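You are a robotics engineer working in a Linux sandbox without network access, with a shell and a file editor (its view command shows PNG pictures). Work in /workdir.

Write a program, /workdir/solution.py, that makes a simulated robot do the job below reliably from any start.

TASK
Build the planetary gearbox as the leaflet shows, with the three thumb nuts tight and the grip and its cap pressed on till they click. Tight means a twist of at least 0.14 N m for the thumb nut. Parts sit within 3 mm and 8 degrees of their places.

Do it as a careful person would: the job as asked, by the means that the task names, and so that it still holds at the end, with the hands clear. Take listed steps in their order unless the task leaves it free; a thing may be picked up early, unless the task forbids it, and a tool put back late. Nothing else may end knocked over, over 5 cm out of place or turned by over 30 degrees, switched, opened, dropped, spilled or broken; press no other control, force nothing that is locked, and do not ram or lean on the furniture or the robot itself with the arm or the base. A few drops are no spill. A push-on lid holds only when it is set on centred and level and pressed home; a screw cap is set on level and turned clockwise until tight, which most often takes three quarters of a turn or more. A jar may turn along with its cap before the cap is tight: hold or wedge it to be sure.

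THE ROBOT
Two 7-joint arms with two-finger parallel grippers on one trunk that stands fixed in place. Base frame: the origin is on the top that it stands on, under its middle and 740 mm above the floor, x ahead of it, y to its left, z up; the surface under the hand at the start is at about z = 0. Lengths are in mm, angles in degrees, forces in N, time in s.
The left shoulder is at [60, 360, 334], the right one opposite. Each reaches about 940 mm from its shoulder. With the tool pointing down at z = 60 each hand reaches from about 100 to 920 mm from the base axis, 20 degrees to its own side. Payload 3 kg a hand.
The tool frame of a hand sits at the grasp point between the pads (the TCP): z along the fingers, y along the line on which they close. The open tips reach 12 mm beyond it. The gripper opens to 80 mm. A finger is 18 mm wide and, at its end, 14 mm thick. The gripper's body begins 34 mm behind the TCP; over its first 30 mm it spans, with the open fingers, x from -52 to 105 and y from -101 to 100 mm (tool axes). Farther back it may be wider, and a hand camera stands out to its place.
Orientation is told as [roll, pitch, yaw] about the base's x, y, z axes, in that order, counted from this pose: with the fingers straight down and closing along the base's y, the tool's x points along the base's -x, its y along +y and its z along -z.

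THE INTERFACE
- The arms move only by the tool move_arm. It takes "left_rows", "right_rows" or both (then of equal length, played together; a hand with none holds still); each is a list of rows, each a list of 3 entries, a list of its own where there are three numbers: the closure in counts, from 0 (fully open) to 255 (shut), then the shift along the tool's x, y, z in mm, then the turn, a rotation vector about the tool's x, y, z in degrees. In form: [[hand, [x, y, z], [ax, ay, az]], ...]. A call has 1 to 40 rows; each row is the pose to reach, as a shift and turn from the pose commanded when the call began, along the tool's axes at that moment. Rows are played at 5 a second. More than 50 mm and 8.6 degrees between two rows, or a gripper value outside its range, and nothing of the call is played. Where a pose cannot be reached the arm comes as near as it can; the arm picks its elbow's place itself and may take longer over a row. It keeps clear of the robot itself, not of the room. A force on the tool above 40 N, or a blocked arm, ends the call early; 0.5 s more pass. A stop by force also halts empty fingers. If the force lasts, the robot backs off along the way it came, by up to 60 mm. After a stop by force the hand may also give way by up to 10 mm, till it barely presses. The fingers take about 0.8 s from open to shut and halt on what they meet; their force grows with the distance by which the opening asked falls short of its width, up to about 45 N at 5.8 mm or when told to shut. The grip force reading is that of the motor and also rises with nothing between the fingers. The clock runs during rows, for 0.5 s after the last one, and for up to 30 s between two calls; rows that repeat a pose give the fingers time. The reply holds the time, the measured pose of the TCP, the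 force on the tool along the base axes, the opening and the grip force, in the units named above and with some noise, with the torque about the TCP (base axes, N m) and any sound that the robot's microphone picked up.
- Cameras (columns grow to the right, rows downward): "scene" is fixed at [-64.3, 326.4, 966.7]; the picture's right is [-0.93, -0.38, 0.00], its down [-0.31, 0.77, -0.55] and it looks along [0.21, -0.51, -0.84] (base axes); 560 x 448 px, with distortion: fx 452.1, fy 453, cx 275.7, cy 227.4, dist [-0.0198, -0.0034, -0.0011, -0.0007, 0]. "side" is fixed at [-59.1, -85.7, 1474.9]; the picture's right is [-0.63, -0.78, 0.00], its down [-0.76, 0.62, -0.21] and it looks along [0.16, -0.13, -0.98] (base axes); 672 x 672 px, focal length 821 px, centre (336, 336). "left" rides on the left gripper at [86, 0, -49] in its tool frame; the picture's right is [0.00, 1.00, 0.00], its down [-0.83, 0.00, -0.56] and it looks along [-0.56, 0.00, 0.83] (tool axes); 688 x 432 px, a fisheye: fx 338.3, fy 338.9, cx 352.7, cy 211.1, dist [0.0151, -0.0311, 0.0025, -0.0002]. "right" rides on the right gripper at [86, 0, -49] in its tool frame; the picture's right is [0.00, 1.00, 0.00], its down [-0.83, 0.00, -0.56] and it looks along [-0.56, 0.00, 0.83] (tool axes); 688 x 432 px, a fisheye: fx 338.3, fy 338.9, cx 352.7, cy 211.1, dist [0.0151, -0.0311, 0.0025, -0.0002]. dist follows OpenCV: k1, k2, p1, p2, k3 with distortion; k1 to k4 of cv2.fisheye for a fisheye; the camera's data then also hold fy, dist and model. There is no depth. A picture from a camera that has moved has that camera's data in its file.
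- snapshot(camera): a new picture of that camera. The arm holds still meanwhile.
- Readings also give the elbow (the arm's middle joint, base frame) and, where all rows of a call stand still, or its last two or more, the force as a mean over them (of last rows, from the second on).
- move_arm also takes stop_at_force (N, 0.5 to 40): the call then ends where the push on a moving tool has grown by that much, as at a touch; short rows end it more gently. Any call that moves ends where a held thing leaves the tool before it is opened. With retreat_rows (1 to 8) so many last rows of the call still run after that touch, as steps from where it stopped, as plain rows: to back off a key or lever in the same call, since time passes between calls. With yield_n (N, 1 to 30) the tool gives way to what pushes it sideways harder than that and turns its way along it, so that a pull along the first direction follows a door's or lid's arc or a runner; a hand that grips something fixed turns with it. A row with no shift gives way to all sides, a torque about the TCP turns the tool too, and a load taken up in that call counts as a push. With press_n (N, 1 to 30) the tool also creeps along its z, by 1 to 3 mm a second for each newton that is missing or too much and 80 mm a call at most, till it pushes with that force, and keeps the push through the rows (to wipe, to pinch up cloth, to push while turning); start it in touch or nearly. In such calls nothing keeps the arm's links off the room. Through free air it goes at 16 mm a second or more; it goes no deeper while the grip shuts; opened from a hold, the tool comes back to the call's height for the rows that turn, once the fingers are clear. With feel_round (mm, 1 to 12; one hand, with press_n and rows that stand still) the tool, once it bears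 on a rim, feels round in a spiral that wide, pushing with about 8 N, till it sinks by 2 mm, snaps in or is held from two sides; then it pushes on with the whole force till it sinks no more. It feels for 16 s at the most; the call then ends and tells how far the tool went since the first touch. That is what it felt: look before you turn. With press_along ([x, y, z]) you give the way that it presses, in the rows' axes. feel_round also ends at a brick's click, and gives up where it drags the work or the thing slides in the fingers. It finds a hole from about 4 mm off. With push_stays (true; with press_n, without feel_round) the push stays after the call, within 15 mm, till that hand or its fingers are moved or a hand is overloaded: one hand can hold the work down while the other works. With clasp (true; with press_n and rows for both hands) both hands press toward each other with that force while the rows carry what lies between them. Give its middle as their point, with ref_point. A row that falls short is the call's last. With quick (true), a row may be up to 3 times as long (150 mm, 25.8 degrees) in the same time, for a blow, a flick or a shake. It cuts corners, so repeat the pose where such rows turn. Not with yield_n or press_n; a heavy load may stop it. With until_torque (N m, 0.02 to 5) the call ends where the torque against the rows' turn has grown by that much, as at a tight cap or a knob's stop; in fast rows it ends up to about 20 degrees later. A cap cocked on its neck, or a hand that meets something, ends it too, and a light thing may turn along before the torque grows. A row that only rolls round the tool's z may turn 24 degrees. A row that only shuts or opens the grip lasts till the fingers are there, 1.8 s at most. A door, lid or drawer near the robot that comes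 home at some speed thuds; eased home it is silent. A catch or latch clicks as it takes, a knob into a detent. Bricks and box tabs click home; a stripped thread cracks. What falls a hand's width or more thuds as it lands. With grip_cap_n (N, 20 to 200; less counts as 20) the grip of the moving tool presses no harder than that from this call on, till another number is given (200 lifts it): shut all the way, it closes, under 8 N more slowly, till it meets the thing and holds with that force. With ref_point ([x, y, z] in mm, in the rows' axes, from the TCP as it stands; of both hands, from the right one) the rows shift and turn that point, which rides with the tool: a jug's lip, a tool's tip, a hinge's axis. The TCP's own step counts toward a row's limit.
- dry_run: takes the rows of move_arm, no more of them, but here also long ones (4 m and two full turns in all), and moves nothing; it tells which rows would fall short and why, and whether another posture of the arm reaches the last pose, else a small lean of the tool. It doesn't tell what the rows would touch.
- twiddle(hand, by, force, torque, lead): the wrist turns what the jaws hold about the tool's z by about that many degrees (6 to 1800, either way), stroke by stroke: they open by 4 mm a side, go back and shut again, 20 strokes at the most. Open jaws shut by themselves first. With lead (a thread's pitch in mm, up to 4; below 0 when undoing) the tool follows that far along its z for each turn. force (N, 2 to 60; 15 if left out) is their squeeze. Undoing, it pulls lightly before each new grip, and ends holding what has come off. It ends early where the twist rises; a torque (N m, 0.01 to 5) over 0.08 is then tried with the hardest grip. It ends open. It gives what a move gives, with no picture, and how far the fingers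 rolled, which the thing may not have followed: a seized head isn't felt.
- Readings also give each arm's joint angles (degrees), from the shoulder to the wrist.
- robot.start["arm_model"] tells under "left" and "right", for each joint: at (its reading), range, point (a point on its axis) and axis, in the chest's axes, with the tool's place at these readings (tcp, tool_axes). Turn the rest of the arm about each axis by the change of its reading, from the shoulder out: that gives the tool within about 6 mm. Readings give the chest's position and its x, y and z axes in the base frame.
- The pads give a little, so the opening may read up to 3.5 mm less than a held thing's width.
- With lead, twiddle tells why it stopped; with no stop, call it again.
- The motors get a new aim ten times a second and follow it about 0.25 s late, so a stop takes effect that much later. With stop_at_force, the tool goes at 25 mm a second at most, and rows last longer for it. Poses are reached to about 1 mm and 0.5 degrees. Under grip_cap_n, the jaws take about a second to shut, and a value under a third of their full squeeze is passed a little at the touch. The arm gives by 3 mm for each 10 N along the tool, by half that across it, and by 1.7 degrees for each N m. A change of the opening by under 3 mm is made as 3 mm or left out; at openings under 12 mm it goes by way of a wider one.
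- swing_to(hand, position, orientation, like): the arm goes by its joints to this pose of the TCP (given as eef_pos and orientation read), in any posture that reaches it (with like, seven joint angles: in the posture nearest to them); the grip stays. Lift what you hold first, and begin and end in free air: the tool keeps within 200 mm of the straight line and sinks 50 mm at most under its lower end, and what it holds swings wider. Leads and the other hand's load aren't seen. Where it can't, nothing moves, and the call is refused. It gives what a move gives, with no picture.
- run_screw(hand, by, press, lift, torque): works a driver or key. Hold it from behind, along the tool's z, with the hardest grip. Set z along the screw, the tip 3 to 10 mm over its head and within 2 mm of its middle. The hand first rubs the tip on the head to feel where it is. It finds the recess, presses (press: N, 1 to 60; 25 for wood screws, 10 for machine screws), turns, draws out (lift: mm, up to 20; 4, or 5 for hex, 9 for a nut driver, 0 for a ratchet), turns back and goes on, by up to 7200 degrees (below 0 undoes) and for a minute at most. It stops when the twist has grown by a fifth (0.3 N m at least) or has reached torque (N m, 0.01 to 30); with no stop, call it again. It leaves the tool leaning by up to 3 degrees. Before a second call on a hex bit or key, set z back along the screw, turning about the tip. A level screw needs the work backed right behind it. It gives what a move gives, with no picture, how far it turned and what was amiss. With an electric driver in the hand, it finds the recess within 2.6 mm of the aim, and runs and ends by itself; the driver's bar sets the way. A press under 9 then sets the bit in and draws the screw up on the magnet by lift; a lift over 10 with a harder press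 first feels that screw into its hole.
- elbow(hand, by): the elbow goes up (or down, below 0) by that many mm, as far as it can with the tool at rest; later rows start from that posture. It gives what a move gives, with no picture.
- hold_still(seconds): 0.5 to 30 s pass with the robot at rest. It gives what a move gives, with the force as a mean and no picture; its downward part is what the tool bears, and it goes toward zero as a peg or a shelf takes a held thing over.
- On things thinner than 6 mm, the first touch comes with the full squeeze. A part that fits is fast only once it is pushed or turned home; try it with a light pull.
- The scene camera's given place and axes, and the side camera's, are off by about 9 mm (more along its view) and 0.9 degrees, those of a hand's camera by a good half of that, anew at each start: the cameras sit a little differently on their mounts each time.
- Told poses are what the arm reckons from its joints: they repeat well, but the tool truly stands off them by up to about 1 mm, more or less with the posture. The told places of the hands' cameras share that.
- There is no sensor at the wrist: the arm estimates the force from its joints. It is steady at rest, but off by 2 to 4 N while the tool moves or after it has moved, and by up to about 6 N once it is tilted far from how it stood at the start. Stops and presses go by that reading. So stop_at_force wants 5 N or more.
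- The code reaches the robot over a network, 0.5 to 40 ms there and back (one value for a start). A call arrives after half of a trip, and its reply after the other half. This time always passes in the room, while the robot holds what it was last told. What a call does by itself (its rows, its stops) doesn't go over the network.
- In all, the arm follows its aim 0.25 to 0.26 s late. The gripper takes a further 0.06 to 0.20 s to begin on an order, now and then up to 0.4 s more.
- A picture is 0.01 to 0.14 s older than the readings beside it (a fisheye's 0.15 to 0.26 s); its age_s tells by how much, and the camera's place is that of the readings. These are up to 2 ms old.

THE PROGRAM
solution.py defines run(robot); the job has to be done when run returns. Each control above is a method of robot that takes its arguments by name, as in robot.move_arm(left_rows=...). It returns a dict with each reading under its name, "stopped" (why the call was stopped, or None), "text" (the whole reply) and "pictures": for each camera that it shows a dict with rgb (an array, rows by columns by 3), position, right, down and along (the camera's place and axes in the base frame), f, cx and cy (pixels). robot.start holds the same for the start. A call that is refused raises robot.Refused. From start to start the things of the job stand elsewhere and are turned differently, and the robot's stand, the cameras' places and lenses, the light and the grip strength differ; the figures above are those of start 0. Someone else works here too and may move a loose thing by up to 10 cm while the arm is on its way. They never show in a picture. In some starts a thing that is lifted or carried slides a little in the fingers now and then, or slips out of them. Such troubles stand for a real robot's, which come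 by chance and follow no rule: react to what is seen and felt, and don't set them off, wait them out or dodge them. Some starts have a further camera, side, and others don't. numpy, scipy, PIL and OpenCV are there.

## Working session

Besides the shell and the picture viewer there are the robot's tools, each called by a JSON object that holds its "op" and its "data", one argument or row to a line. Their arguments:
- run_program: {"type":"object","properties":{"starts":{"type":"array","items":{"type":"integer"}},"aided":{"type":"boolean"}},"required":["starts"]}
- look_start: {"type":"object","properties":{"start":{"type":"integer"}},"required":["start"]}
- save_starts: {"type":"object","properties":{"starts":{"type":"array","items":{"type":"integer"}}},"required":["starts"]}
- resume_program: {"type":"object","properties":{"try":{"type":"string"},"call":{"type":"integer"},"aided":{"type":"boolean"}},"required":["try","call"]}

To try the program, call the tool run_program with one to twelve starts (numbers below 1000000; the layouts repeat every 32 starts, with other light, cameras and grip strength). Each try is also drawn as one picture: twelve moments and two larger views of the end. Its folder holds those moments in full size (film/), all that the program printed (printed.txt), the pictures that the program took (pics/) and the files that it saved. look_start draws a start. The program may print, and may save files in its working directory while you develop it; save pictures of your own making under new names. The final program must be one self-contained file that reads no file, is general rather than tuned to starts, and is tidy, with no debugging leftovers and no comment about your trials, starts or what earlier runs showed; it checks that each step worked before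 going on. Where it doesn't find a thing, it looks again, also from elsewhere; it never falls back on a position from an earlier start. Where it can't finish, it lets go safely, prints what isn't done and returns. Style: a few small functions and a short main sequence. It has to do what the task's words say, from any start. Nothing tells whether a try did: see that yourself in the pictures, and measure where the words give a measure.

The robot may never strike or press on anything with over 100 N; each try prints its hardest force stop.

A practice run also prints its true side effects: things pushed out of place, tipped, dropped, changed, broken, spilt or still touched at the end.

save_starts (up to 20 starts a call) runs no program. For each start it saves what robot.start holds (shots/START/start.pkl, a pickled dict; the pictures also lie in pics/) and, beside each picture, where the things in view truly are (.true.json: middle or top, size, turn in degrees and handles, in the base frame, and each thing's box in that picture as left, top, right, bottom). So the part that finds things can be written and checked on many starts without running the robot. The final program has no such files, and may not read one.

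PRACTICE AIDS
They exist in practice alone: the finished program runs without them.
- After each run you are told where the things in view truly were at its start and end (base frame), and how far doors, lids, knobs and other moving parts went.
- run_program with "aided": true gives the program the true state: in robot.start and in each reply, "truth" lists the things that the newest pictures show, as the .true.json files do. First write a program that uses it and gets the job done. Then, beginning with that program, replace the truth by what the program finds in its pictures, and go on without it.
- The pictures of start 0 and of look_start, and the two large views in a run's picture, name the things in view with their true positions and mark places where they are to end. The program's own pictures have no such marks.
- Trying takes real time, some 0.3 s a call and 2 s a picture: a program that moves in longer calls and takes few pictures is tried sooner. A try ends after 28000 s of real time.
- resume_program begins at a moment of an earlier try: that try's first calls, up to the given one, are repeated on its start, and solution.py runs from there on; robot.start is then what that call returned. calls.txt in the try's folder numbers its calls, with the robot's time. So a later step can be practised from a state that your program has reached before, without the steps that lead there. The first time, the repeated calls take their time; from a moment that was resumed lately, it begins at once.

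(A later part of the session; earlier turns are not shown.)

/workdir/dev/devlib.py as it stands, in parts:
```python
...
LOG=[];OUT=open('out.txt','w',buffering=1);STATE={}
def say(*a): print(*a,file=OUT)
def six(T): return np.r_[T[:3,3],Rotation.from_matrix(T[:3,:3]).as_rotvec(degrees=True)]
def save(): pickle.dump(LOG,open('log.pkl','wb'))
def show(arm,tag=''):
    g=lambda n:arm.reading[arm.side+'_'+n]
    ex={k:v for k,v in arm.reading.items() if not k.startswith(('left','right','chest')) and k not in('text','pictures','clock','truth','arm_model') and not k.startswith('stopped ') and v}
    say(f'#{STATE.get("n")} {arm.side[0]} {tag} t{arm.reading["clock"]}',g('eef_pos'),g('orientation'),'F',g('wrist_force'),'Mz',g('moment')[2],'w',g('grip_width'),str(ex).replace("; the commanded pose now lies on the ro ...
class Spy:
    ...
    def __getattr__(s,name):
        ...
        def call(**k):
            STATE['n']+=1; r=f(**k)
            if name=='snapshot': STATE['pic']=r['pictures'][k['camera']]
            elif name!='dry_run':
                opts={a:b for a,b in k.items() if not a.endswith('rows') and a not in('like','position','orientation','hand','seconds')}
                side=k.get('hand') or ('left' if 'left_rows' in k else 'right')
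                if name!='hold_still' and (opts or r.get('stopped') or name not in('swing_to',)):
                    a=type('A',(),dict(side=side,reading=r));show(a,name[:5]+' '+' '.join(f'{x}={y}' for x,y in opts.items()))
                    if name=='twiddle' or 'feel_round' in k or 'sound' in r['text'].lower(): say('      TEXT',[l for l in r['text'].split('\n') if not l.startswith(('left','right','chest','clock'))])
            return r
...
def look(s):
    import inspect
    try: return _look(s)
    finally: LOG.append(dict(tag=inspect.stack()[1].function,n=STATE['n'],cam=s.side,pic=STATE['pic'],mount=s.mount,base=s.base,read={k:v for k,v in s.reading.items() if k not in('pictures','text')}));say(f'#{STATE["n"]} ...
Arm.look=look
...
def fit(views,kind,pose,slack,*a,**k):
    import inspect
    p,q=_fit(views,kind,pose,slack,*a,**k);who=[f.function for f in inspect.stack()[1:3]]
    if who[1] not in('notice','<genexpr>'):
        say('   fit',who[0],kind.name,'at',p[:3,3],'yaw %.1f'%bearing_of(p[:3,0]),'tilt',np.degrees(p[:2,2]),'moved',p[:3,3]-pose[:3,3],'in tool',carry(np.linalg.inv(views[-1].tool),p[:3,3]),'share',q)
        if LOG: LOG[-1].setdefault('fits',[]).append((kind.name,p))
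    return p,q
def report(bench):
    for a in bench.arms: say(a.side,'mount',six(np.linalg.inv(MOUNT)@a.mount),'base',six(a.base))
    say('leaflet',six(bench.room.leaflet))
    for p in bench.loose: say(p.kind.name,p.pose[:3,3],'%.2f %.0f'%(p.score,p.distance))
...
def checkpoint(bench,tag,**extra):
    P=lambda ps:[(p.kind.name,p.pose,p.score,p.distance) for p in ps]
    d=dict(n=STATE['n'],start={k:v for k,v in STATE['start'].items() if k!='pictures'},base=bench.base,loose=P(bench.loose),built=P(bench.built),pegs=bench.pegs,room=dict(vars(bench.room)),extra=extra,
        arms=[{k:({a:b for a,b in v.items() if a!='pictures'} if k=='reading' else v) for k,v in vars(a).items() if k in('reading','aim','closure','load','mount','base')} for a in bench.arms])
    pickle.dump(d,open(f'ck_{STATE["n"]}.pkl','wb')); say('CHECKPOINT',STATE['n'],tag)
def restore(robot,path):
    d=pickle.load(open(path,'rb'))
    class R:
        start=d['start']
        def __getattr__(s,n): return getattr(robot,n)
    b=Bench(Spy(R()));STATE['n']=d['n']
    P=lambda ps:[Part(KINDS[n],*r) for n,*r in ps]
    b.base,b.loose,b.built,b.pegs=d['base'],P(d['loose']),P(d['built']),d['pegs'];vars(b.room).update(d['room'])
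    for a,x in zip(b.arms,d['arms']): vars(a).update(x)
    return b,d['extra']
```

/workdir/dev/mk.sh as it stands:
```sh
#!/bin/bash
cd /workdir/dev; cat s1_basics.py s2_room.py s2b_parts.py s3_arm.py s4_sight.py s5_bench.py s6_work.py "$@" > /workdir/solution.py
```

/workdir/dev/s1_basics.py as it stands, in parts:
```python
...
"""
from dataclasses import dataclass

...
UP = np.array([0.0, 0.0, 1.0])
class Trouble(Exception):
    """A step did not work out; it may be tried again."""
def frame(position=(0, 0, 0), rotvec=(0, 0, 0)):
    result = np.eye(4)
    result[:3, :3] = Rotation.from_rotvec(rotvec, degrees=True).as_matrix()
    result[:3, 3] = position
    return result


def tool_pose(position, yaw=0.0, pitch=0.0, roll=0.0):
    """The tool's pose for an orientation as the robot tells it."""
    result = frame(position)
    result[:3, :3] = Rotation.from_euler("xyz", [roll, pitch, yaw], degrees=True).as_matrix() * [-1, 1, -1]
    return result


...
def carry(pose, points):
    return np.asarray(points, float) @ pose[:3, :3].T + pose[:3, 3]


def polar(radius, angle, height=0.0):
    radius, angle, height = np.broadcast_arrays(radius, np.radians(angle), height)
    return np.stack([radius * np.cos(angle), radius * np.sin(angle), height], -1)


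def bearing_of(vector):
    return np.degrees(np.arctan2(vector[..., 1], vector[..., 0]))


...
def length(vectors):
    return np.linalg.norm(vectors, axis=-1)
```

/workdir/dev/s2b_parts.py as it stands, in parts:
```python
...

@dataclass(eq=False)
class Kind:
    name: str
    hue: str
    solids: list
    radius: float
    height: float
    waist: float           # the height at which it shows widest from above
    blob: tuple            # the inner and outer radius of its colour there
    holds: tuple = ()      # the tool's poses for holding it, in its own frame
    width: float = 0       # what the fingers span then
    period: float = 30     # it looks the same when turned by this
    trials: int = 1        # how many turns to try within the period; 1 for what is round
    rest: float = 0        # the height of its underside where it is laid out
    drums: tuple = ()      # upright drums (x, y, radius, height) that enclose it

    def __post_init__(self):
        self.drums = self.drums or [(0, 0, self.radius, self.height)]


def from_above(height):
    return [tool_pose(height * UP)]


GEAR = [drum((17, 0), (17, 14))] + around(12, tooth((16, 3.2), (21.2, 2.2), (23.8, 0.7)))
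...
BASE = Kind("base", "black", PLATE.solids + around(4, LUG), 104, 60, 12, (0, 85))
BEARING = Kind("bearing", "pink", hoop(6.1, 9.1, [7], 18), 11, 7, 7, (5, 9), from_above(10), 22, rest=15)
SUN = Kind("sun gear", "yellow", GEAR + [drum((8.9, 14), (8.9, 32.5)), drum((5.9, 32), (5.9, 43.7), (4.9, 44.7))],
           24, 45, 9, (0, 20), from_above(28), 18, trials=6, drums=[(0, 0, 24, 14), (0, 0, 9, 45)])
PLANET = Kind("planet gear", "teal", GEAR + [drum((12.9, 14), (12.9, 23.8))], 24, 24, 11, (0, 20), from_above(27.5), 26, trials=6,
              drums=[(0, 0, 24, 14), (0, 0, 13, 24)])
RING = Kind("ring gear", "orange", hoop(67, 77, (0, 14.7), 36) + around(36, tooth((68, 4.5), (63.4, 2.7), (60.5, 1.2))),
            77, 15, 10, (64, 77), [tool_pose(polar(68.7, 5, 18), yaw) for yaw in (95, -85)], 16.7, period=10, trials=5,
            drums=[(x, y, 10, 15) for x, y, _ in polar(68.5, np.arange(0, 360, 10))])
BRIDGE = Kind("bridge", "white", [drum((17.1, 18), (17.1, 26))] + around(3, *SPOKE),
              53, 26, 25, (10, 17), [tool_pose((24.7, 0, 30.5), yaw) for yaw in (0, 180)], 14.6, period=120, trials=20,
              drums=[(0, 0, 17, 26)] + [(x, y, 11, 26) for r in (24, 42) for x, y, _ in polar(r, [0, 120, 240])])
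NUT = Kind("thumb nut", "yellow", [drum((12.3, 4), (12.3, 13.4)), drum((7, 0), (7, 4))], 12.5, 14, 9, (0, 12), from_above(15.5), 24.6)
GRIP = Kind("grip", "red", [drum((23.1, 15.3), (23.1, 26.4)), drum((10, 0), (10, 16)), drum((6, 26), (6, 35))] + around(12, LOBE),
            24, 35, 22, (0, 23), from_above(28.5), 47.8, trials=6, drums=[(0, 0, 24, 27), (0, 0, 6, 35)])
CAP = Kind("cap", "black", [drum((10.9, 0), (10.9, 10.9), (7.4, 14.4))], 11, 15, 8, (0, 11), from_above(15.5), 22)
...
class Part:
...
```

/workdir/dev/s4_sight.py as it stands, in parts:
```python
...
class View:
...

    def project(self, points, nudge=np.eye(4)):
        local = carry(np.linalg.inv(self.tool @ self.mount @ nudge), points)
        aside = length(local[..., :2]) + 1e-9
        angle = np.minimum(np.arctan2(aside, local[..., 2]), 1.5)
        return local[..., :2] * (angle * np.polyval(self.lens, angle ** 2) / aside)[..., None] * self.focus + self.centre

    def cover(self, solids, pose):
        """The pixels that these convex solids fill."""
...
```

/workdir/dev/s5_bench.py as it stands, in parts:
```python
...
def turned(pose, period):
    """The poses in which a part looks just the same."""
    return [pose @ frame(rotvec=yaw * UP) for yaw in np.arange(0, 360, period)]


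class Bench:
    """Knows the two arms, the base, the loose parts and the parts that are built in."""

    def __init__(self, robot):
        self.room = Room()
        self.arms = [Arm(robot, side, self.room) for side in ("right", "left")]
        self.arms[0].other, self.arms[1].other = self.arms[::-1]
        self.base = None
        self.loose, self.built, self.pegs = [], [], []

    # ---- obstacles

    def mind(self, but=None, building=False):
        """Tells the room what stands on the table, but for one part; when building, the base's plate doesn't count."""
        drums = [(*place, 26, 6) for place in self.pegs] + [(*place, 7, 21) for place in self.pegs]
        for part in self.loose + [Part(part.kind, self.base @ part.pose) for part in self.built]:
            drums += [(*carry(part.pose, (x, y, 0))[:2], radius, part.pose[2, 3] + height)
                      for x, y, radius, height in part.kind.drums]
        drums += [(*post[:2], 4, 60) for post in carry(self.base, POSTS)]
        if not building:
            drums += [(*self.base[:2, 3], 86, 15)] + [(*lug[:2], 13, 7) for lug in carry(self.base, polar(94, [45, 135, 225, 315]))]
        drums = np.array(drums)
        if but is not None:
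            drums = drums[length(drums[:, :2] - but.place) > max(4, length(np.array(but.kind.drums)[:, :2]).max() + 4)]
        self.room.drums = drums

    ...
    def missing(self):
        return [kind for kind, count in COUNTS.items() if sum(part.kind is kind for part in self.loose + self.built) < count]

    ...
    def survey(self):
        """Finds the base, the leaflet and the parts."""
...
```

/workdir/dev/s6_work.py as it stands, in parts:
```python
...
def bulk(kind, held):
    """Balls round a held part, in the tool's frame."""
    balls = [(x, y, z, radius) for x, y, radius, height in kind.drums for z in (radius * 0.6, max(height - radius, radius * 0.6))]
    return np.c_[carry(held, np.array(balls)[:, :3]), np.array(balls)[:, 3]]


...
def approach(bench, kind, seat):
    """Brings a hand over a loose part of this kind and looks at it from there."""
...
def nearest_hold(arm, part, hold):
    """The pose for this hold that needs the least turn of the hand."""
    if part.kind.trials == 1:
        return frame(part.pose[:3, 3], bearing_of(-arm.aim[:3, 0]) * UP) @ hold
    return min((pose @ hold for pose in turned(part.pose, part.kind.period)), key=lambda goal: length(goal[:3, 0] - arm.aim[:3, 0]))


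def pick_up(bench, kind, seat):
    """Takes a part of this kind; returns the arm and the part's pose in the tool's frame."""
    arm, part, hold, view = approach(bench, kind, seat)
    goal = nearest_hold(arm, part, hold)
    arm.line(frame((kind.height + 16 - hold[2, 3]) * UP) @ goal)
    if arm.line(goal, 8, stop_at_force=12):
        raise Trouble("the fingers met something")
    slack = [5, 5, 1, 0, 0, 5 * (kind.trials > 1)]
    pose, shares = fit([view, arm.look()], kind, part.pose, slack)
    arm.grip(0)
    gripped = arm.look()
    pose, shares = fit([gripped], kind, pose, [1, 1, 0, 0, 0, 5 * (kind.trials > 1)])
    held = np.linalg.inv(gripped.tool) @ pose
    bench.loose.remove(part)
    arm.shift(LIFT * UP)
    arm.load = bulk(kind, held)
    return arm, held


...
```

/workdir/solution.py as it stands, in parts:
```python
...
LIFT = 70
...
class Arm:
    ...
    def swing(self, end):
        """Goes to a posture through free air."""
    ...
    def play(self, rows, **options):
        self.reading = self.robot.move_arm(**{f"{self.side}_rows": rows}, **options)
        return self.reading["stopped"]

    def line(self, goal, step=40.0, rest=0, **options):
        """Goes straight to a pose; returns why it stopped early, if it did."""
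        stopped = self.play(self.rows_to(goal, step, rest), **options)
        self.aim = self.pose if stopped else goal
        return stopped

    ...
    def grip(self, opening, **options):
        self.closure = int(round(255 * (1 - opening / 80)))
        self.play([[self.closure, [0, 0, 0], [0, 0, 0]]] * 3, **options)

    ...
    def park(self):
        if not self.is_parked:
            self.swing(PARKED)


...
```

```bash
cd /workdir; grep -v -e picture -e CHECK runs/013_start23/out.txt | grep -v -e "fit pick_up" -e "insert base"| cut -c1-420
```

```text
===== thumb nut [42.   0.  47.5  0.   0.   0. ]
#334 r move_  t368.3 [327.2, -20.7, 111.3] [-0.1, -0.1, 60.1] F [1.4, -0.4, -1.2] Mz -0.01 w 37.2 
#338 r move_  t372.9 [474.9, 124.5, 30.3] [-0.1, 0.1, 30.3] F [0.6, -0.5, 0.0] Mz -0.05 w 37.2 
#339 r move_ stop_at_force=12 t374.1 [474.6, 124.8, 15.4] [-0.1, 0.1, 30.3] F [0.6, -0.7, -0.9] Mz 0.01 w 37.2 
#342 r move_  t376.7 [474.5, 124.6, 15.5] [-0.1, 0.1, 29.9] F [0.4, -0.6, -0.4] Mz -0.11 w 23.5 
#345 r move_  t378.7 [473.7, 124.3, 85.2] [-0.1, 0.2, 30.0] F [1.0, -0.8, -0.9] Mz 0.02 w 23.5 
held [ -0.37  -0.36  16.16 -46.42 173.84  -0.19]
   fit hover thumb nut at [381.43   0.65  81.17] yaw -30.0 tilt [3.28 0.2 ] moved [-0.71 -0.2  -0.48] in tool [ 0.35 -0.56 16.64] share [0.9]
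   fit hover base at [340.53   0.81   0.12] yaw 0.1 tilt [0. 0.] moved [ 0.31 -0.11  0.  ] in tool [41.1   0.02 97.76] share [0.41]
#349 r move_  t382.4 [382.1, 1.5, 79.8] [-0.3, 0.1, 0.0] F [1.8, 0.8, -0.1] Mz 0.07 w 23.5 
joints [ 48.1  17.6   0.2 139.9  -0.4  22.8  48.7]
#350 r move_  t384.2 [381.8, 1.4, 80.2] [0.0, 0.2, 89.6] F [1.3, 0.1, -1.5] Mz 0.05 w 23.5 
#351 r move_ stop_at_force=6 t387.0 [382.3, 1.5, 70.8] [0.0, 0.2, 90.2] F [2.3, 0.4, -1.5] Mz 0.0 w 23.5 {'stopped': "stopped in row 11 (right hand): FORCE"}
   underside [42.44  0.8  54.53]
joints [ 30.2  19.9  16.  139.4 -14.8  22.3 -31.2]
#354 r move_ press_n=4 t391.0 [381.9, 0.1, 69.8] [-0.3, 0.1, -90.0] F [-0.3, -3.7, 2.1] Mz 0.0 w 23.5 
   underside [41.24 -1.24 53.53]
joints [ 78.2  21.7 -26.5 139.   25.1  23.5 120.1]
#357 r twidd by=1800 lead=1.25 torque=0.2 t453.5 [382.2, 1.2, 65.3] [-0.8, 0.5, -90.4] F [1.7, -1.0, 0.4] Mz 0.11 w 37.9 {'fingers rolled': 900.0, 'strokes': 6}
      TEXT ['fingers rolled: 900.0', 'strokes: 6']
   underside [41.4  -0.03 49.03]
joints [ 78.3  22.7 -26.4 138.4  28.   23.7 118.1]
#360 r twidd by=1800 lead=1.25 torque=0.2 t516.4 [382.1, 1.3, 62.0] [-0.1, 0.8, -91.2] F [2.8, 0.4, -0.4] Mz 0.05 w 37.9 {'fingers rolled': 900.0, 'strokes': 6}
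      TEXT ['fingers rolled: 900.0', 'strokes: 6']
   underside [41.49  0.16 45.72]
joints [ 77.6  23.  -25.4 138.8  28.2  22.1 118.9]
#363 r move_  t518.9 [382.1, 1.3, 62.0] [-0.1, 0.8, -91.2] F [2.8, 0.4, -0.5] Mz 0.07 w 32.9 
#364 r move_  t519.6 [381.0, 1.2, 95.9] [-0.2, 0.8, -91.2] F [1.4, 0.4, -0.9] Mz 0.04 w 32.9 
   fit leave thumb nut at [382.22   1.01  48.35] yaw -29.9 tilt [0. 0.] moved [ 0.   -0.    0.73] in tool [-0.94  1.11 47.54] share [0.85]
   SEATED [ 42.    -0.    48.23   0.     0.   -30.  ]
===== thumb nut [-21.    36.37  47.5    0.     0.     0.  ]
#367 r move_  t522.5 [381.4, 1.2, 96.8] [-0.1, 0.8, -91.2] F [1.6, 0.2, -1.5] Mz 0.09 w 37.0 
#372 r move_  t528.9 [315.8, 235.8, 29.7] [-0.1, -0.1, 59.9] F [1.9, 0.1, -0.4] Mz -0.05 w 37.0 
#373 r move_ stop_at_force=12 t530.1 [315.4, 235.1, 15.1] [-0.1, -0.1, 59.9] F [1.8, -0.1, 0.7] Mz 0.08 w 37.0 
#376 r move_  t532.5 [315.4, 235.2, 15.4] [-0.1, -0.2, 59.9] F [2.0, -0.2, 0.8] Mz 0.08 w 24.0 
#379 r move_  t534.5 [314.9, 234.7, 85.0] [-0.1, -0.1, 59.9] F [2.5, 0.2, -0.6] Mz 0.08 w 24.0 
held [  -0.42   -0.27   15.46   89.75 -155.77   -0.02]
   fit hover thumb nut at [318.67  38.16  80.08] yaw 60.1 tilt [-1.21  2.3 ] moved [-0.49  1.04 -1.96] in tool [-1.55 -0.37 17.43] share [0.95]
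   fit hover base at [340.48   1.31   0.12] yaw 0.1 tilt [0. 0.] moved [0.26 0.39 0.  ] in tool [41.97 -0.83 97.02] share [0.28]
#384 r move_  t539.6 [318.5, 36.5, 79.1] [-0.3, -0.1, 120.0] F [1.6, -0.3, 0.3] Mz 0.06 w 24.0 
joints [ 54.3  16.4   2.3 142.3  -1.8  20.9 -61.8]
#385 r move_ stop_at_force=6 t542.3 [319.2, 37.2, 70.5] [-0.2, -0.2, 119.9] F [1.4, -0.3, -0.2] Mz 0.0 w 24.0 {'stopped': "stopped in row 11 (right hand): FORCE"}
   underside [-20.9   36.9   54.93]
joints [ 54.3  17.9   2.3 142.   -2.   19.8 -61.6]
#388 r twidd by=1800 lead=1.25 torque=0.2 t607.9 [319.0, 37.0, 66.3] [0.5, 0.3, -80.5] F [1.4, 0.1, -1.3] Mz -0.01 w 38.4 {'fingers rolled': 1100.0, 'strokes': 7}
      TEXT ['fingers rolled: 1100.0', 'strokes: 7']
   underside [-21.21  35.77  50.72]
joints [ 87.4  21.3 -26.4 141.   26.   21.1 118.7]
#391 r twidd by=1800 lead=1.25 torque=0.2 t670.5 [318.9, 37.2, 62.7] [0.2, 0.1, -81.4] F [1.7, 0.4, -0.4] Mz 0.05 w 38.4 {'fingers rolled': 900.0, 'strokes': 6}
      TEXT ['fingers rolled: 900.0', 'strokes: 6']
   underside [-21.39  35.9   47.12]
joints [ 88.2  22.2 -27.  140.5  27.5  21.6 118.5]
#394 r move_  t673.0 [318.9, 37.2, 62.7] [0.2, 0.1, -81.4] F [1.6, 0.3, -0.4] Mz 0.06 w 32.4 
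#395 r move_  t673.7 [319.3, 37.0, 97.0] [0.1, 0.2, -81.4] F [2.6, 0.9, -0.4] Mz 0.0 w 32.4 
   fit leave thumb nut at [319.14  37.25  48.27] yaw 60.1 tilt [0. 0.] moved [0.   0.   0.66] in tool [-0.12 -0.34 48.63] share [0.73]
   SEATED [-21.    36.37  48.16   0.     0.    60.  ]
===== thumb nut [-21.   -36.37  47.5    0.     0.     0.  ]
#398 r move_  t676.5 [319.3, 37.3, 96.9] [0.2, 0.1, -81.4] F [2.6, 0.9, -0.4] Mz 0.01 w 36.5 
#403 r move_  t683.4 [389.8, 259.2, 30.4] [-0.1, -0.1, 59.8] F [1.5, 0.0, 0.3] Mz 0.11 w 36.5 
#404 r move_ stop_at_force=12 t684.5 [389.7, 258.5, 15.7] [-0.1, 0.0, 59.8] F [2.7, -0.7, 1.0] Mz 0.0 w 36.5 
#407 r move_  t687.0 [389.7, 258.5, 15.9] [-0.1, 0.0, 59.8] F [2.8, -0.8, 1.0] Mz 0.01 w 23.8 
#410 r move_  t689.0 [388.9, 258.6, 86.0] [-0.1, 0.0, 59.8] F [2.2, 1.1, -0.6] Mz 0.03 w 23.8 
held [  -0.66   -0.28   16.31   89.7  -156.      0.14]
   fit hover thumb nut at [320.47 -32.52  79.36] yaw -0.1 tilt [2.57 4.62] moved [ 1.13  2.76 -2.33] in tool [-3.61  0.13 18.65] share [0.7]
   fit hover base at [340.35   0.37   0.12] yaw 0.1 tilt [0. 0.] moved [ 0.13 -0.54  0.  ] in tool [-41.9   -0.22  97.96] share [0.75]
#414 r move_  t693.5 [318.6, -36.3, 79.9] [-0.2, -0.1, 59.8] F [1.5, 0.0, 0.8] Mz 0.01 w 23.8 
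joints [ 49.8  10.    1.4 153.2  -1.4  16.7  -7.4]
#415 r move_  t695.4 [318.3, -35.8, 79.9] [0.1, 0.0, 149.6] F [1.5, 0.3, -1.5] Mz -0.04 w 23.8 
#416 r move_ stop_at_force=6 t698.3 [318.9, -35.5, 70.9] [0.0, 0.0, 150.1] F [1.7, 0.3, 0.3] Mz 0.13 w 23.5 {'stopped': "stopped in row 12 (right hand): FORCE"}
   underside [-21.82 -35.8   54.47]
joints [ 35.8  12.3  13.4 152.5 -10.5  15.7 -91. ]
#419 r move_ press_n=4 t702.3 [319.6, -35.7, 70.2] [0.2, -0.1, -30.2] F [4.0, 0.1, 3.5] Mz -0.04 w 23.5 
   underside [-20.22 -37.11  53.77]
joints [ 69.8  12.7 -15.7 152.5  12.7  15.5  72.4]
#422 r twidd by=1800 lead=1.25 torque=0.3 t766.4 [319.1, -35.1, 65.5] [-0.7, 0.3, -91.4] F [2.6, -0.1, -0.2] Mz 0.04 w 37.9 {'fingers rolled': 960.0, 'strokes': 6}
      TEXT ['fingers rolled: 960.0', 'strokes: 6']
   underside [-21.69 -36.53  49.07]
joints [ 91.   16.5 -33.4 150.7  32.7  18.2 118.7]
#425 r twidd by=1800 lead=1.25 torque=0.3 t829.8 [318.9, -36.0, 61.1] [0.0, 0.8, -92.2] F [2.9, -0.9, 0.2] Mz 0.15 w 37.9 {'fingers rolled': 900.0, 'strokes': 6}
      TEXT ['fingers rolled: 900.0', 'strokes: 6']
   underside [-21.7  -37.29  44.66]
joints [ 88.5  16.9 -30.5 151.1  33.6  16.2 118.8]
#428 r move_  t832.2 [318.9, -36.0, 61.0] [0.0, 0.8, -92.2] F [2.8, -0.9, 0.1] Mz 0.14 w 32.9 
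#429 r move_  t833.0 [319.2, -35.7, 96.0] [0.0, 0.8, -92.1] F [1.1, -0.4, -0.7] Mz 0.09 w 32.9 
   fit leave thumb nut at [319.29 -35.5   48.32] yaw 0.1 tilt [0. 0.] moved [-0.    0.    0.71] in tool [-0.48 -0.01 47.57] share [0.7]
   SEATED [-21.   -36.37  48.21   0.     0.     0.  ]
===== grip [ 0.   0.  47.5  0.   0.   0. ]
#432 r move_  t836.0 [319.3, -35.6, 95.9] [0.0, 0.7, -92.2] F [1.1, -0.5, -0.5] Mz 0.03 w 60.0 
#439 r move_  t846.2 [363.8, -127.7, 50.7] [-0.1, 0.1, 49.4] F [2.1, 0.6, 1.0] Mz 0.09 w 60.0 
#440 r move_ stop_at_force=12 t847.7 [363.2, -127.5, 28.2] [-0.1, 0.1, 49.4] F [1.7, -0.2, 0.1] Mz 0.06 w 60.0 
#443 r move_  t850.4 [363.3, -127.4, 28.5] [-0.1, 0.0, 49.4] F [1.7, -0.2, 0.2] Mz 0.07 w 45.4 
#446 r move_  t852.5 [364.2, -127.2, 98.8] [-0.1, 0.0, 49.3] F [2.6, 0.0, -0.7] Mz 0.11 w 45.4 
held [   0.07   -0.18   27.66   47.07 -173.71    0.15]
   fit hover grip at [340.43   1.39  82.02] yaw 89.5 tilt [ 0.35 -1.01] moved [-0.16  0.54 -0.22] in tool [-0.48 -0.31 27.88] share [0.77]
   fit hover base at [340.39   0.79   0.12] yaw 0.1 tilt [0. 0.] moved [ 0.17 -0.12  0.  ] in tool [  0.15   0.45 109.78] share [0.54]
#451 r move_  t857.3 [340.3, 0.6, 89.6] [-0.2, 0.0, 120.4] F [2.2, 0.6, 0.5] Mz 0.06 w 45.4 
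#452 r move_ stop_at_force=8 t861.2 [340.7, 1.2, 77.1] [-0.1, 0.0, 120.3] F [2.1, -0.5, 0.4] Mz 0.09 w 45.4 {'stopped': "stopped in row 17 (right hand): FORCE"}
   underside [ 0.72  0.33 49.33]
#455 r move_ press_n=10 t864.5 [340.9, 1.2, 77.0] [-0.2, -0.1, 120.4] F [0.8, -0.7, 10.1] Mz 0.13 w 45.4 
   underside [ 0.93  0.4  49.23]
#456 r move_ press_n=20 t866.6 [340.9, 1.6, 76.8] [-0.3, 0.0, 120.3] F [0.6, -3.0, 18.1] Mz 0.08 w 45.4 
   underside [ 1.    0.78 49.03]
#457 r move_ press_n=30 t868.7 [340.6, 1.6, 75.9] [-0.1, 0.0, 120.3] F [-2.4, -5.9, 31.1] Mz 0.05 w 45.4 {'heard': 'snap'}
   underside [ 0.62  0.73 48.13]
#458 r move_  t870.4 [340.7, 2.3, 75.7] [-0.1, 0.0, 120.3] F [2.5, 0.5, -0.1] Mz 0.01 w 45.4 {'stopped': 'stopped in row 6 (right hand): the force on the tool passed its limit at 43 N (the readings are from after the stop); the commanded pose is now the measured one', 'stops so far': '1, the hardest at 43 N'}
   underside [ 0.72  1.43 47.93]
#461 r move_  t872.8 [340.6, 2.3, 75.6] [-0.1, 0.0, 120.3] F [2.6, 0.1, -0.9] Mz 0.0 w 56.4 {'stops so far': '1, the hardest at 43 N'}
#462 r move_  t873.5 [340.2, 2.8, 110.5] [-0.2, 0.0, 120.4] F [3.4, 0.7, -1.3] Mz 0.03 w 56.4 {'stops so far': '1, the hardest at 43 N'}
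   fit leave grip at [340.22   0.92  48.41] yaw 89.9 tilt [0. 0.] moved [0.   0.   0.79] in tool [ 1.36  1.12 61.69] share [0.64]
   SEATED [ 0.    0.   48.29  0.    0.   89.74]
===== cap [ 0.  0. 74.  0.  0.  0.]
#467 l move_  t879.8 [421.5, 360.2, 657.5] [0.1, -0.2, 0.1] F [0.5, 1.1, -0.6] Mz 0.02 w 33.8 {'stops so far': '1, the hardest at 43 N'}
#472 l move_  t885.7 [292.5, -188.8, 31.0] [-0.1, 0.3, -59.7] F [0.6, 0.9, 1.0] Mz -0.03 w 33.8 {'stops so far': '1, the hardest at 43 N'}
#473 l move_ stop_at_force=12 t886.9 [292.8, -188.8, 16.2] [-0.1, 0.2, -59.7] F [0.9, 0.8, 1.6] Mz 0.17 w 33.8 {'stops so far': '1, the hardest at 43 N'}
#476 l move_  t889.5 [292.7, -188.8, 15.8] [-0.1, 0.2, -60.2] F [0.5, 0.9, 0.3] Mz 0.05 w 20.9 {'stops so far': '1, the hardest at 43 N'}
#479 l move_  t891.6 [292.4, -188.6, 85.9] [-0.1, 0.3, -60.3] F [1.5, 0.8, 0.4] Mz 0.05 w 20.9 {'stops so far': '1, the hardest at 43 N'}
held [ -1.72   0.14  16.27  90.16 155.53   0.02]
   fit hover cap at [339.71   0.31 104.85] yaw 0.0 tilt [ 0.35 -0.62] moved [-0.2   0.38  0.34] in tool [-1.29  0.15 15.94] share [1.]
   fit hover base at [340.16   0.04  -0.67] yaw -0.2 tilt [0. 0.] moved [-0.19  0.26  0.  ] in tool [ -2.3    0.59 121.46] share [0.62]
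#483 l move_  t895.1 [339.4, 0.8, 103.7] [-0.1, 0.2, -60.2] F [-0.4, -0.1, -0.5] Mz 0.11 w 20.9 {'stops so far': '1, the hardest at 43 N'}
#484 l move_ stop_at_force=8 t899.0 [339.9, 0.7, 91.7] [-0.1, 0.3, -60.2] F [0.8, -0.6, 0.1] Mz 0.02 w 20.9 {'stopped': "stopped in row 17 (left hand): FORCE", 'stops so far': '1, the hardest at 43 N'}
   underside [ 0.46 -0.45 76.09]
#487 l move_ press_n=10 t902.2 [340.3, 0.2, 91.5] [0.0, 0.0, -60.2] F [0.9, -0.5, 8.7] Mz 0.01 w 20.9 {'stops so far': '1, the hardest at 43 N'}
   underside [ 0.93 -1.01 75.9 ]
#488 l move_ press_n=20 t904.3 [341.1, -1.1, 90.3] [0.0, -0.3, -60.2] F [1.0, 0.1, 20.5] Mz 0.0 w 20.9 {'heard': 'snap', 'stops so far': '1, the hardest at 43 N'}
   underside [ 1.78 -2.38 74.7 ]
#489 l move_ press_n=30 t906.5 [341.7, -1.9, 90.4] [0.0, -0.4, -60.2] F [-0.6, 0.9, 29.8] Mz -0.02 w 20.9 {'stops so far': '1, the hardest at 43 N'}
   underside [ 2.39 -3.2  74.81]
#490 l move_  t908.1 [341.8, -2.2, 90.5] [0.0, -0.4, -60.2] F [0.5, -0.1, 1.7] Mz 0.03 w 20.9 {'stopped': 'stopped in row 6 (left hand): the force on the tool passed its limit at 41 N (the readings are from after the stop); the commanded pose is now the measured one', 'stops so far': '2, the hardest at 43 N'}
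   underside [ 2.49 -3.5  74.91]
#493 l move_  t910.5 [341.8, -2.2, 90.4] [0.0, -0.4, -60.2] F [1.0, -0.3, -0.1] Mz 0.09 w 29.8 {'stops so far': '2, the hardest at 43 N'}
#494 l move_  t911.2 [341.9, -2.5, 121.3] [0.0, -0.5, -60.2] F [1.8, -1.2, -2.7] Mz -0.09 w 29.8 {'stops so far': '2, the hardest at 43 N'}
   fit leave cap at [340.35  -0.22  75.38] yaw -0.2 tilt [0. 0.] moved [0.   0.   2.05] in tool [ 3.29 -0.2  45.7 ] share [0.55]
   SEATED [-0.    0.   76.05  0.    0.   -0.  ]
```

```bash
cd /workdir; ls -la --time-style=full-iso runs/013_start23 | cut -c30-120; head -3 runs/013_start23/calls.txt; tail -2 runs/013_start23/calls.txt; ls -la --time-style=full-iso runs/012_start23 | cut -c30-120 | grep -e ck_87 -e ck_333 -e solution; grep CHECK runs/013_start23/out.txt
```

```text
 4096 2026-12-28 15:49:26.085062343 +0000 .
 4096 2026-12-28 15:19:35.296996891 +0000 ..
10458 1970-01-01 00:00:00.000000000 +0000 calls.txt
14001 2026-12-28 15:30:29.786018713 +0000 ck_333.pkl
14179 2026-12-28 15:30:57.456993334 +0000 ck_348.pkl
13986 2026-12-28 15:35:07.213338907 +0000 ck_366.pkl
14161 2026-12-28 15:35:42.365806972 +0000 ck_383.pkl
13965 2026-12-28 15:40:19.411688759 +0000 ck_397.pkl
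14139 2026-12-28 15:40:55.149464059 +0000 ck_413.pkl
13946 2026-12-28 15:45:53.529054574 +0000 ck_431.pkl
14148 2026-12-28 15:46:23.808660999 +0000 ck_450.pkl
13997 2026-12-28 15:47:18.408173225 +0000 ck_464.pkl
14239 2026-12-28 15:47:45.608481613 +0000 ck_482.pkl
14046 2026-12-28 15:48:53.502533617 +0000 ck_496.pkl
 4096 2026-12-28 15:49:26.057062342 +0000 film
98880 1970-01-01 00:00:00.000000000 +0000 film.png
33113 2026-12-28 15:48:53.525061153 +0000 log.pkl
15039 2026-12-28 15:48:53.502533617 +0000 out.txt
 4096 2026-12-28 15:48:53.445866600 +0000 pics
    0 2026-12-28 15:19:35.611189235 +0000 printed.txt
52965 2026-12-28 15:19:35.303996963 +0000 solution.py
1 1.0 s move_arm
2 2.7 s swing_to
3 3.7 s move_arm
495 912.2 s hold_still
496 912.3 s snapshot
13967 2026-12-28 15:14:01.913034435 +0000 ck_333.pkl
11948 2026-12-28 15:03:36.085030087 +0000 ck_87.pkl
52185 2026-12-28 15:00:45.218591912 +0000 solution.py
CHECKPOINT 333 thumb nut
CHECKPOINT 348 over thumb nut
CHECKPOINT 366 thumb nut
CHECKPOINT 383 over thumb nut
CHECKPOINT 397 thumb nut
CHECKPOINT 413 over thumb nut
CHECKPOINT 431 grip
CHECKPOINT 450 over grip
CHECKPOINT 464 cap
CHECKPOINT 482 over cap
CHECKPOINT 496 end
```

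View /workdir/runs/013_start23/film.png

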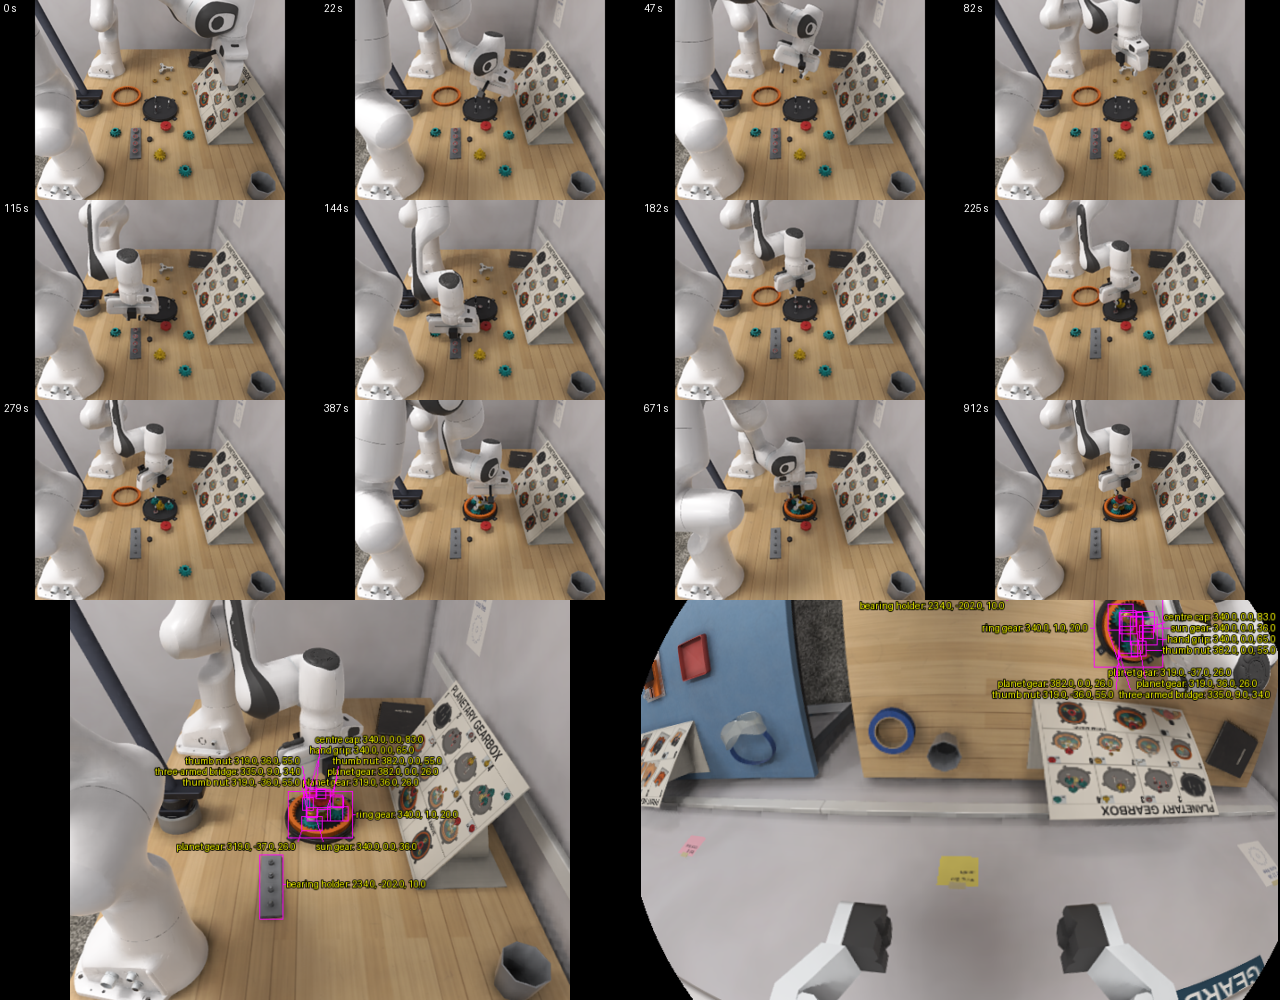

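```bash
cd /workdir/dev
python3 - <<'E'
s=open('s2b_parts.py').read()
s=s[:s.index('@dataclass(eq=False)\nclass Seat')]
s=s.replace("(5, 9), from_above(10), 22","(5, 9), from_above(8.5), 22")
s+='''@dataclass(eq=False)
class Seat:
    kind: Kind
    pose: np.ndarray       # in the base's frame
    entry: float           # the height of the part's underside where it first meets something
    short: float = 0       # lowering ends this much above its place

    @property
    def release(self):
        return frame(self.short * UP) @ self.pose

    @property
    def lift(self):
        """From there up to where it is clear of the posts and all else."""
        return max(self.entry, 60) + 16 - self.release[2, 3]


POSTS = polar(42, [0, 120, 240])
SEATS = ([Seat(BEARING, frame(14.5 * UP), 22, 3.5)] + [Seat(BEARING, frame(post + 14.5 * UP), 60, 6.5) for post in POSTS]
         + [Seat(SUN, frame(13.7 * UP), 22)] + [Seat(PLANET, frame(post + 13.7 * UP, 15 * UP), 60) for post in POSTS]
         + [Seat(RING, frame(12 * UP), 28), Seat(BRIDGE, frame(21 * UP), 60)]
         + [Seat(NUT, frame(post + 47.3 * UP), 60, 7.2) for post in POSTS]
         + [Seat(GRIP, frame(48 * UP), 59, 1.3), Seat(CAP, frame(74.8 * UP), 83, 1.3)])
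'''
open('s2b_parts.py','w').write(s)

s=open('s1_basics.py').read()
s=s.replace("from dataclasses","import copy\nfrom dataclasses")
open('s1_basics.py','w').write(s)

s=open('s4_sight.py').read()
s=s.replace('''    def project(self''','''    def without(self, parts):
        """The same view, less what these parts fill."""
        view = copy.copy(self)
        view.hues = {}
        for part in parts:
            view.clear = view.clear * (1 - cv2.dilate(self.cover(part.kind.solids, part.pose), np.ones((5, 5))))
        return view

    def project(self''')
open('s4_sight.py','w').write(s)

s=open('s5_bench.py').read()
s=s.replace('''    # ---- obstacles
''','''    def parts(self):
        """The loose and the built parts, placed in the base frame."""
        return self.loose + [Part(seat.kind, self.base @ seat.pose) for seat in self.built]

    # ---- obstacles
''')
s=s.replace("for part in self.loose + [Part(part.kind, self.base @ part.pose) for part in self.built]:","for part in self.parts():")
open('s5_bench.py','w').write(s)

s=open('s6_work.py').read()
s=s[:s.index('def pick_up')]
s+='''def pick_up(bench, seat):
    """Takes a part for this seat; returns the arm and the part's pose in the tool's frame."""
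    kind = seat.kind
    arm, part, hold, view = approach(bench, kind, seat)
    goal = nearest_hold(arm, part, hold)
    arm.line(frame((kind.height + 16 - hold[2, 3]) * UP) @ goal)
    if arm.line(goal, 4, stop_at_force=10):
        raise Trouble(f"the fingers met something beside the {kind.name}")
    pose, shares = fit([view, arm.look()], kind, part.pose, [5, 5, 1, 0, 0, 5 * (kind.trials > 1)])
    if shares[1] < 0.4:
        raise Trouble(f"the {kind.name} is not between the fingers")
    arm.grip(0)
    gripped = arm.look()
    pose, shares = fit([gripped], kind, pose, [1, 1, 0, 0, 0, 5 * (kind.trials > 1)])
    held = np.linalg.inv(gripped.tool) @ pose
    bench.loose.remove(part)
    if arm.shift(LIFT * UP):
        raise Trouble(arm.reading["stopped"])
    arm.load = bulk(kind, held)
    return arm, held


# ---------------------------------------------------------------- building in

NUDGES = [(0, 0, 0)] + [(*polar(radius, angle)[:2], (-1) ** k) for radius in (1.5, 3) for k, angle in enumerate((0, 180, 60, 240, 120, 300))]


def carry_over(bench, arm, seat, held):
    """Carries the held part high over its seat; returns the pose to which it is to be lowered."""
    kind, load, arm.load = seat.kind, arm.load, np.zeros((0, 4))
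    bench.mind(building=True)
    poses = turned(arm.base @ seat.release, kind.period)
    options = arm.options([pose @ np.linalg.inv(held) for pose in poses], kind.width + 8, seat.lift)
    arm.load = load
    bench.mind()
    if not options:
        raise Trouble(f"the {arm.side} hand can't bring the {kind.name} to its place")
    arm.swing(options[0][2])
    return poses[options[0][1]]


def take_aim(bench, arm, kind, held, pose):
    """Sees how the part now sits in the fingers and where the base is; returns the hold and the pose, corrected."""
    view = arm.look()
    alike = [part for part in bench.parts() if part.kind.hue == kind.hue]
    seen, shares = fit([view.without(alike)], kind, view.tool @ held, [0, 0, 5, 0, 0, 0], (20, 10, 4), pivot=view.tool)
    seen, shares = fit([view.without(alike)], kind, seen, [0, 0, 5, 0, 0, 3 * (kind.trials > 1)], (3, 2))
    base, share = fit([view.without(bench.parts() + [Part(kind, seen)])], BASE, arm.base, [2, 2, 0, 0, 0, 0])
    shift = base[:3, 3] - arm.base[:3, 3]
    return np.linalg.inv(view.tool) @ seen, frame(shift * (share[0] > 0.6 and length(shift) < 1.5)) @ pose


def lower(arm, seat, held, pose):
    """Lowers the held part into its seat; where it is held up, tries again a little to the side."""
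    beyond = 0 if seat.kind is BEARING else 2.5
    arm.line(frame((seat.entry + 5 - pose[2, 3]) * UP) @ pose @ np.linalg.inv(held))
    for x, y, turn in NUDGES:
        goal = pose @ frame((x, y, 0), np.degrees(1.5 * turn / seat.kind.radius) * UP) @ np.linalg.inv(held)
        if x or y:
            arm.shift(3 * UP)
            arm.line(frame((arm.aim[2, 3] - goal[2, 3]) * UP) @ goal)
        if arm.aim[2, 3] < goal[2, 3] + 4 or not arm.line(frame(3 * UP) @ goal, 3, stop_at_force=12):
            arm.line(frame(-beyond * UP) @ goal, 1, stop_at_force=8)
        if arm.pose[2, 3] < goal[2, 3] + 2.5:
            return
    raise Trouble(f"the {seat.kind.name} does not go into its place")


def tighten(arm, seat, pose):
    for _ in range(6):
        arm.reading = arm.robot.twiddle(hand=arm.side, by=1800, lead=1.25, torque=0.22)
        arm.aim = arm.pose
        arm.closure = int(255 * (1 - arm.opening / 80))
        if arm.reading["stopped"]:
            return
        arm.line(tool_pose(pose[:3, 3] + (19 - seat.short) * UP, bearing_of(-arm.aim[:3, 0])))
    raise Trouble("a thumb nut does not get tight")


def press_home(arm, seat):
    arm.play([[arm.closure, [0, 0, 0], [0, 0, 0]]] * 8, press_n=30)
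    arm.aim = arm.pose
    for step in (1, 3):
        if "snap" in arm.reading.get("heard", ""):
            return
        arm.shift(-15 * UP, step)
    if "snap" not in arm.reading.get("heard", ""):
        raise Trouble(f"the {seat.kind.name} does not click")


def let_go(bench, arm, seat, pose):
    kind = seat.kind
    arm.load = np.zeros((0, 4))
    if kind is not NUT:
        arm.grip(kind.width + 8)
    arm.shift((seat.lift + seat.short) * UP)
    view = arm.look()
    alike = [part for part in bench.parts() if part.kind.hue == kind.hue]
    fit([view.without(alike)], kind, frame(-seat.short * UP) @ pose, [0, 0, 5, 0, 0, 5 * (kind.trials > 1)], (8, 4, 2))
    bench.built.append(seat)
    bench.mind()
'''
open('s6_work.py','w').write(s)

s=open('devlib.py').read()
s=s.replace("built=P(bench.built)","built=len(bench.built)").replace("P(d['built'])","SEATS[:d['built']]")
s=s.replace("if name=='snapshot': STATE['pic']=r['pictures'][k['camera']]","if name=='snapshot': STATE['pic']=r['pictures'][k['camera']];STATE['truth']=r.get('truth')")
s=s.replace("mount=s.mount,base=s.base,","mount=s.mount,base=s.base,truth=STATE.get('truth'),")
s=s.replace("if name!='hold_still' and (opts or r.get('stopped') or name not in('swing_to',)):","if r.get('heard') or r.get('stopped') or name!='hold_still' and (opts or name not in('swing_to',)):")
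s=s.replace("if name=='twiddle' or 'feel_round' in k or 'sound' in r['text'].lower():","if 0:")
s=s.replace("not k.startswith('stopped ')","not k.startswith(('stopped ','stops so'))")
open('devlib.py','w').write(s)
E
cat > e10.py <<'E'
def build(bench,seat):
    kind=seat.kind
    say('=====',kind.name,six(seat.pose)); checkpoint(bench,kind.name)
    arm,held=pick_up(bench,seat); say('held',six(held)); LOG[-1]['held']=held
    arm.look(); LOG[-1]['tag']='lifted'
    pose=carry_over(bench,arm,seat,held)
    held,pose=take_aim(bench,arm,kind,held,pose); say('held',six(held))
    under=lambda:say('   underside',carry(np.linalg.inv(arm.base),(arm.pose@held)[:3,3]))
    lower(arm,seat,held,pose); under()
    arm.look(); LOG[-1]['tag']='lowered'
    if kind is NUT:
        tighten(arm,seat,pose); under()
        arm.shift((0,0,0)); arm.grip(0)
        a=arm.aim
        arm.play([[255,[0,0,0],[0,0,-0.5*k]] for k in range(1,3)]*1)
        for k in range(4): arm.play([[255,[0,0,0],[0,0,1.0]]]*3,until_torque=0.18)
        arm.aim=arm.pose; arm.grip(kind.width+8)
    if kind in(GRIP,CAP):
        press_home(arm,seat); under()
        arm.reading=arm.robot.hold_still(seconds=1); show(arm,'after press')
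        arm.shift(1*UP,1); arm.shift(1*UP,1); arm.aim=arm.pose
    let_go(bench,arm,seat,pose)
def run(robot):
    bench=Bench(Spy(robot))
    try:
        bench.survey(); report(bench); print('missing',[k.name for k in bench.missing()],len(bench.loose))
        for seat in SEATS: build(bench,seat)
        checkpoint(bench,'end')
        for arm in bench.arms: arm.park()
    except Trouble as e:
        print('TROUBLE at seat',len(bench.built),e); say('TROUBLE',e); checkpoint(bench,'trouble')
        for arm in bench.arms:
            if not arm.is_parked: arm.look()
    finally: save()
E
./mk.sh devlib.py e10.py; python3 -c "import ast;ast.parse(open('/workdir/solution.py').read())"; python3 -m pyflakes /workdir/solution.py 2>&1 | head
```

```text
python3.13: No module named pyflakes
```

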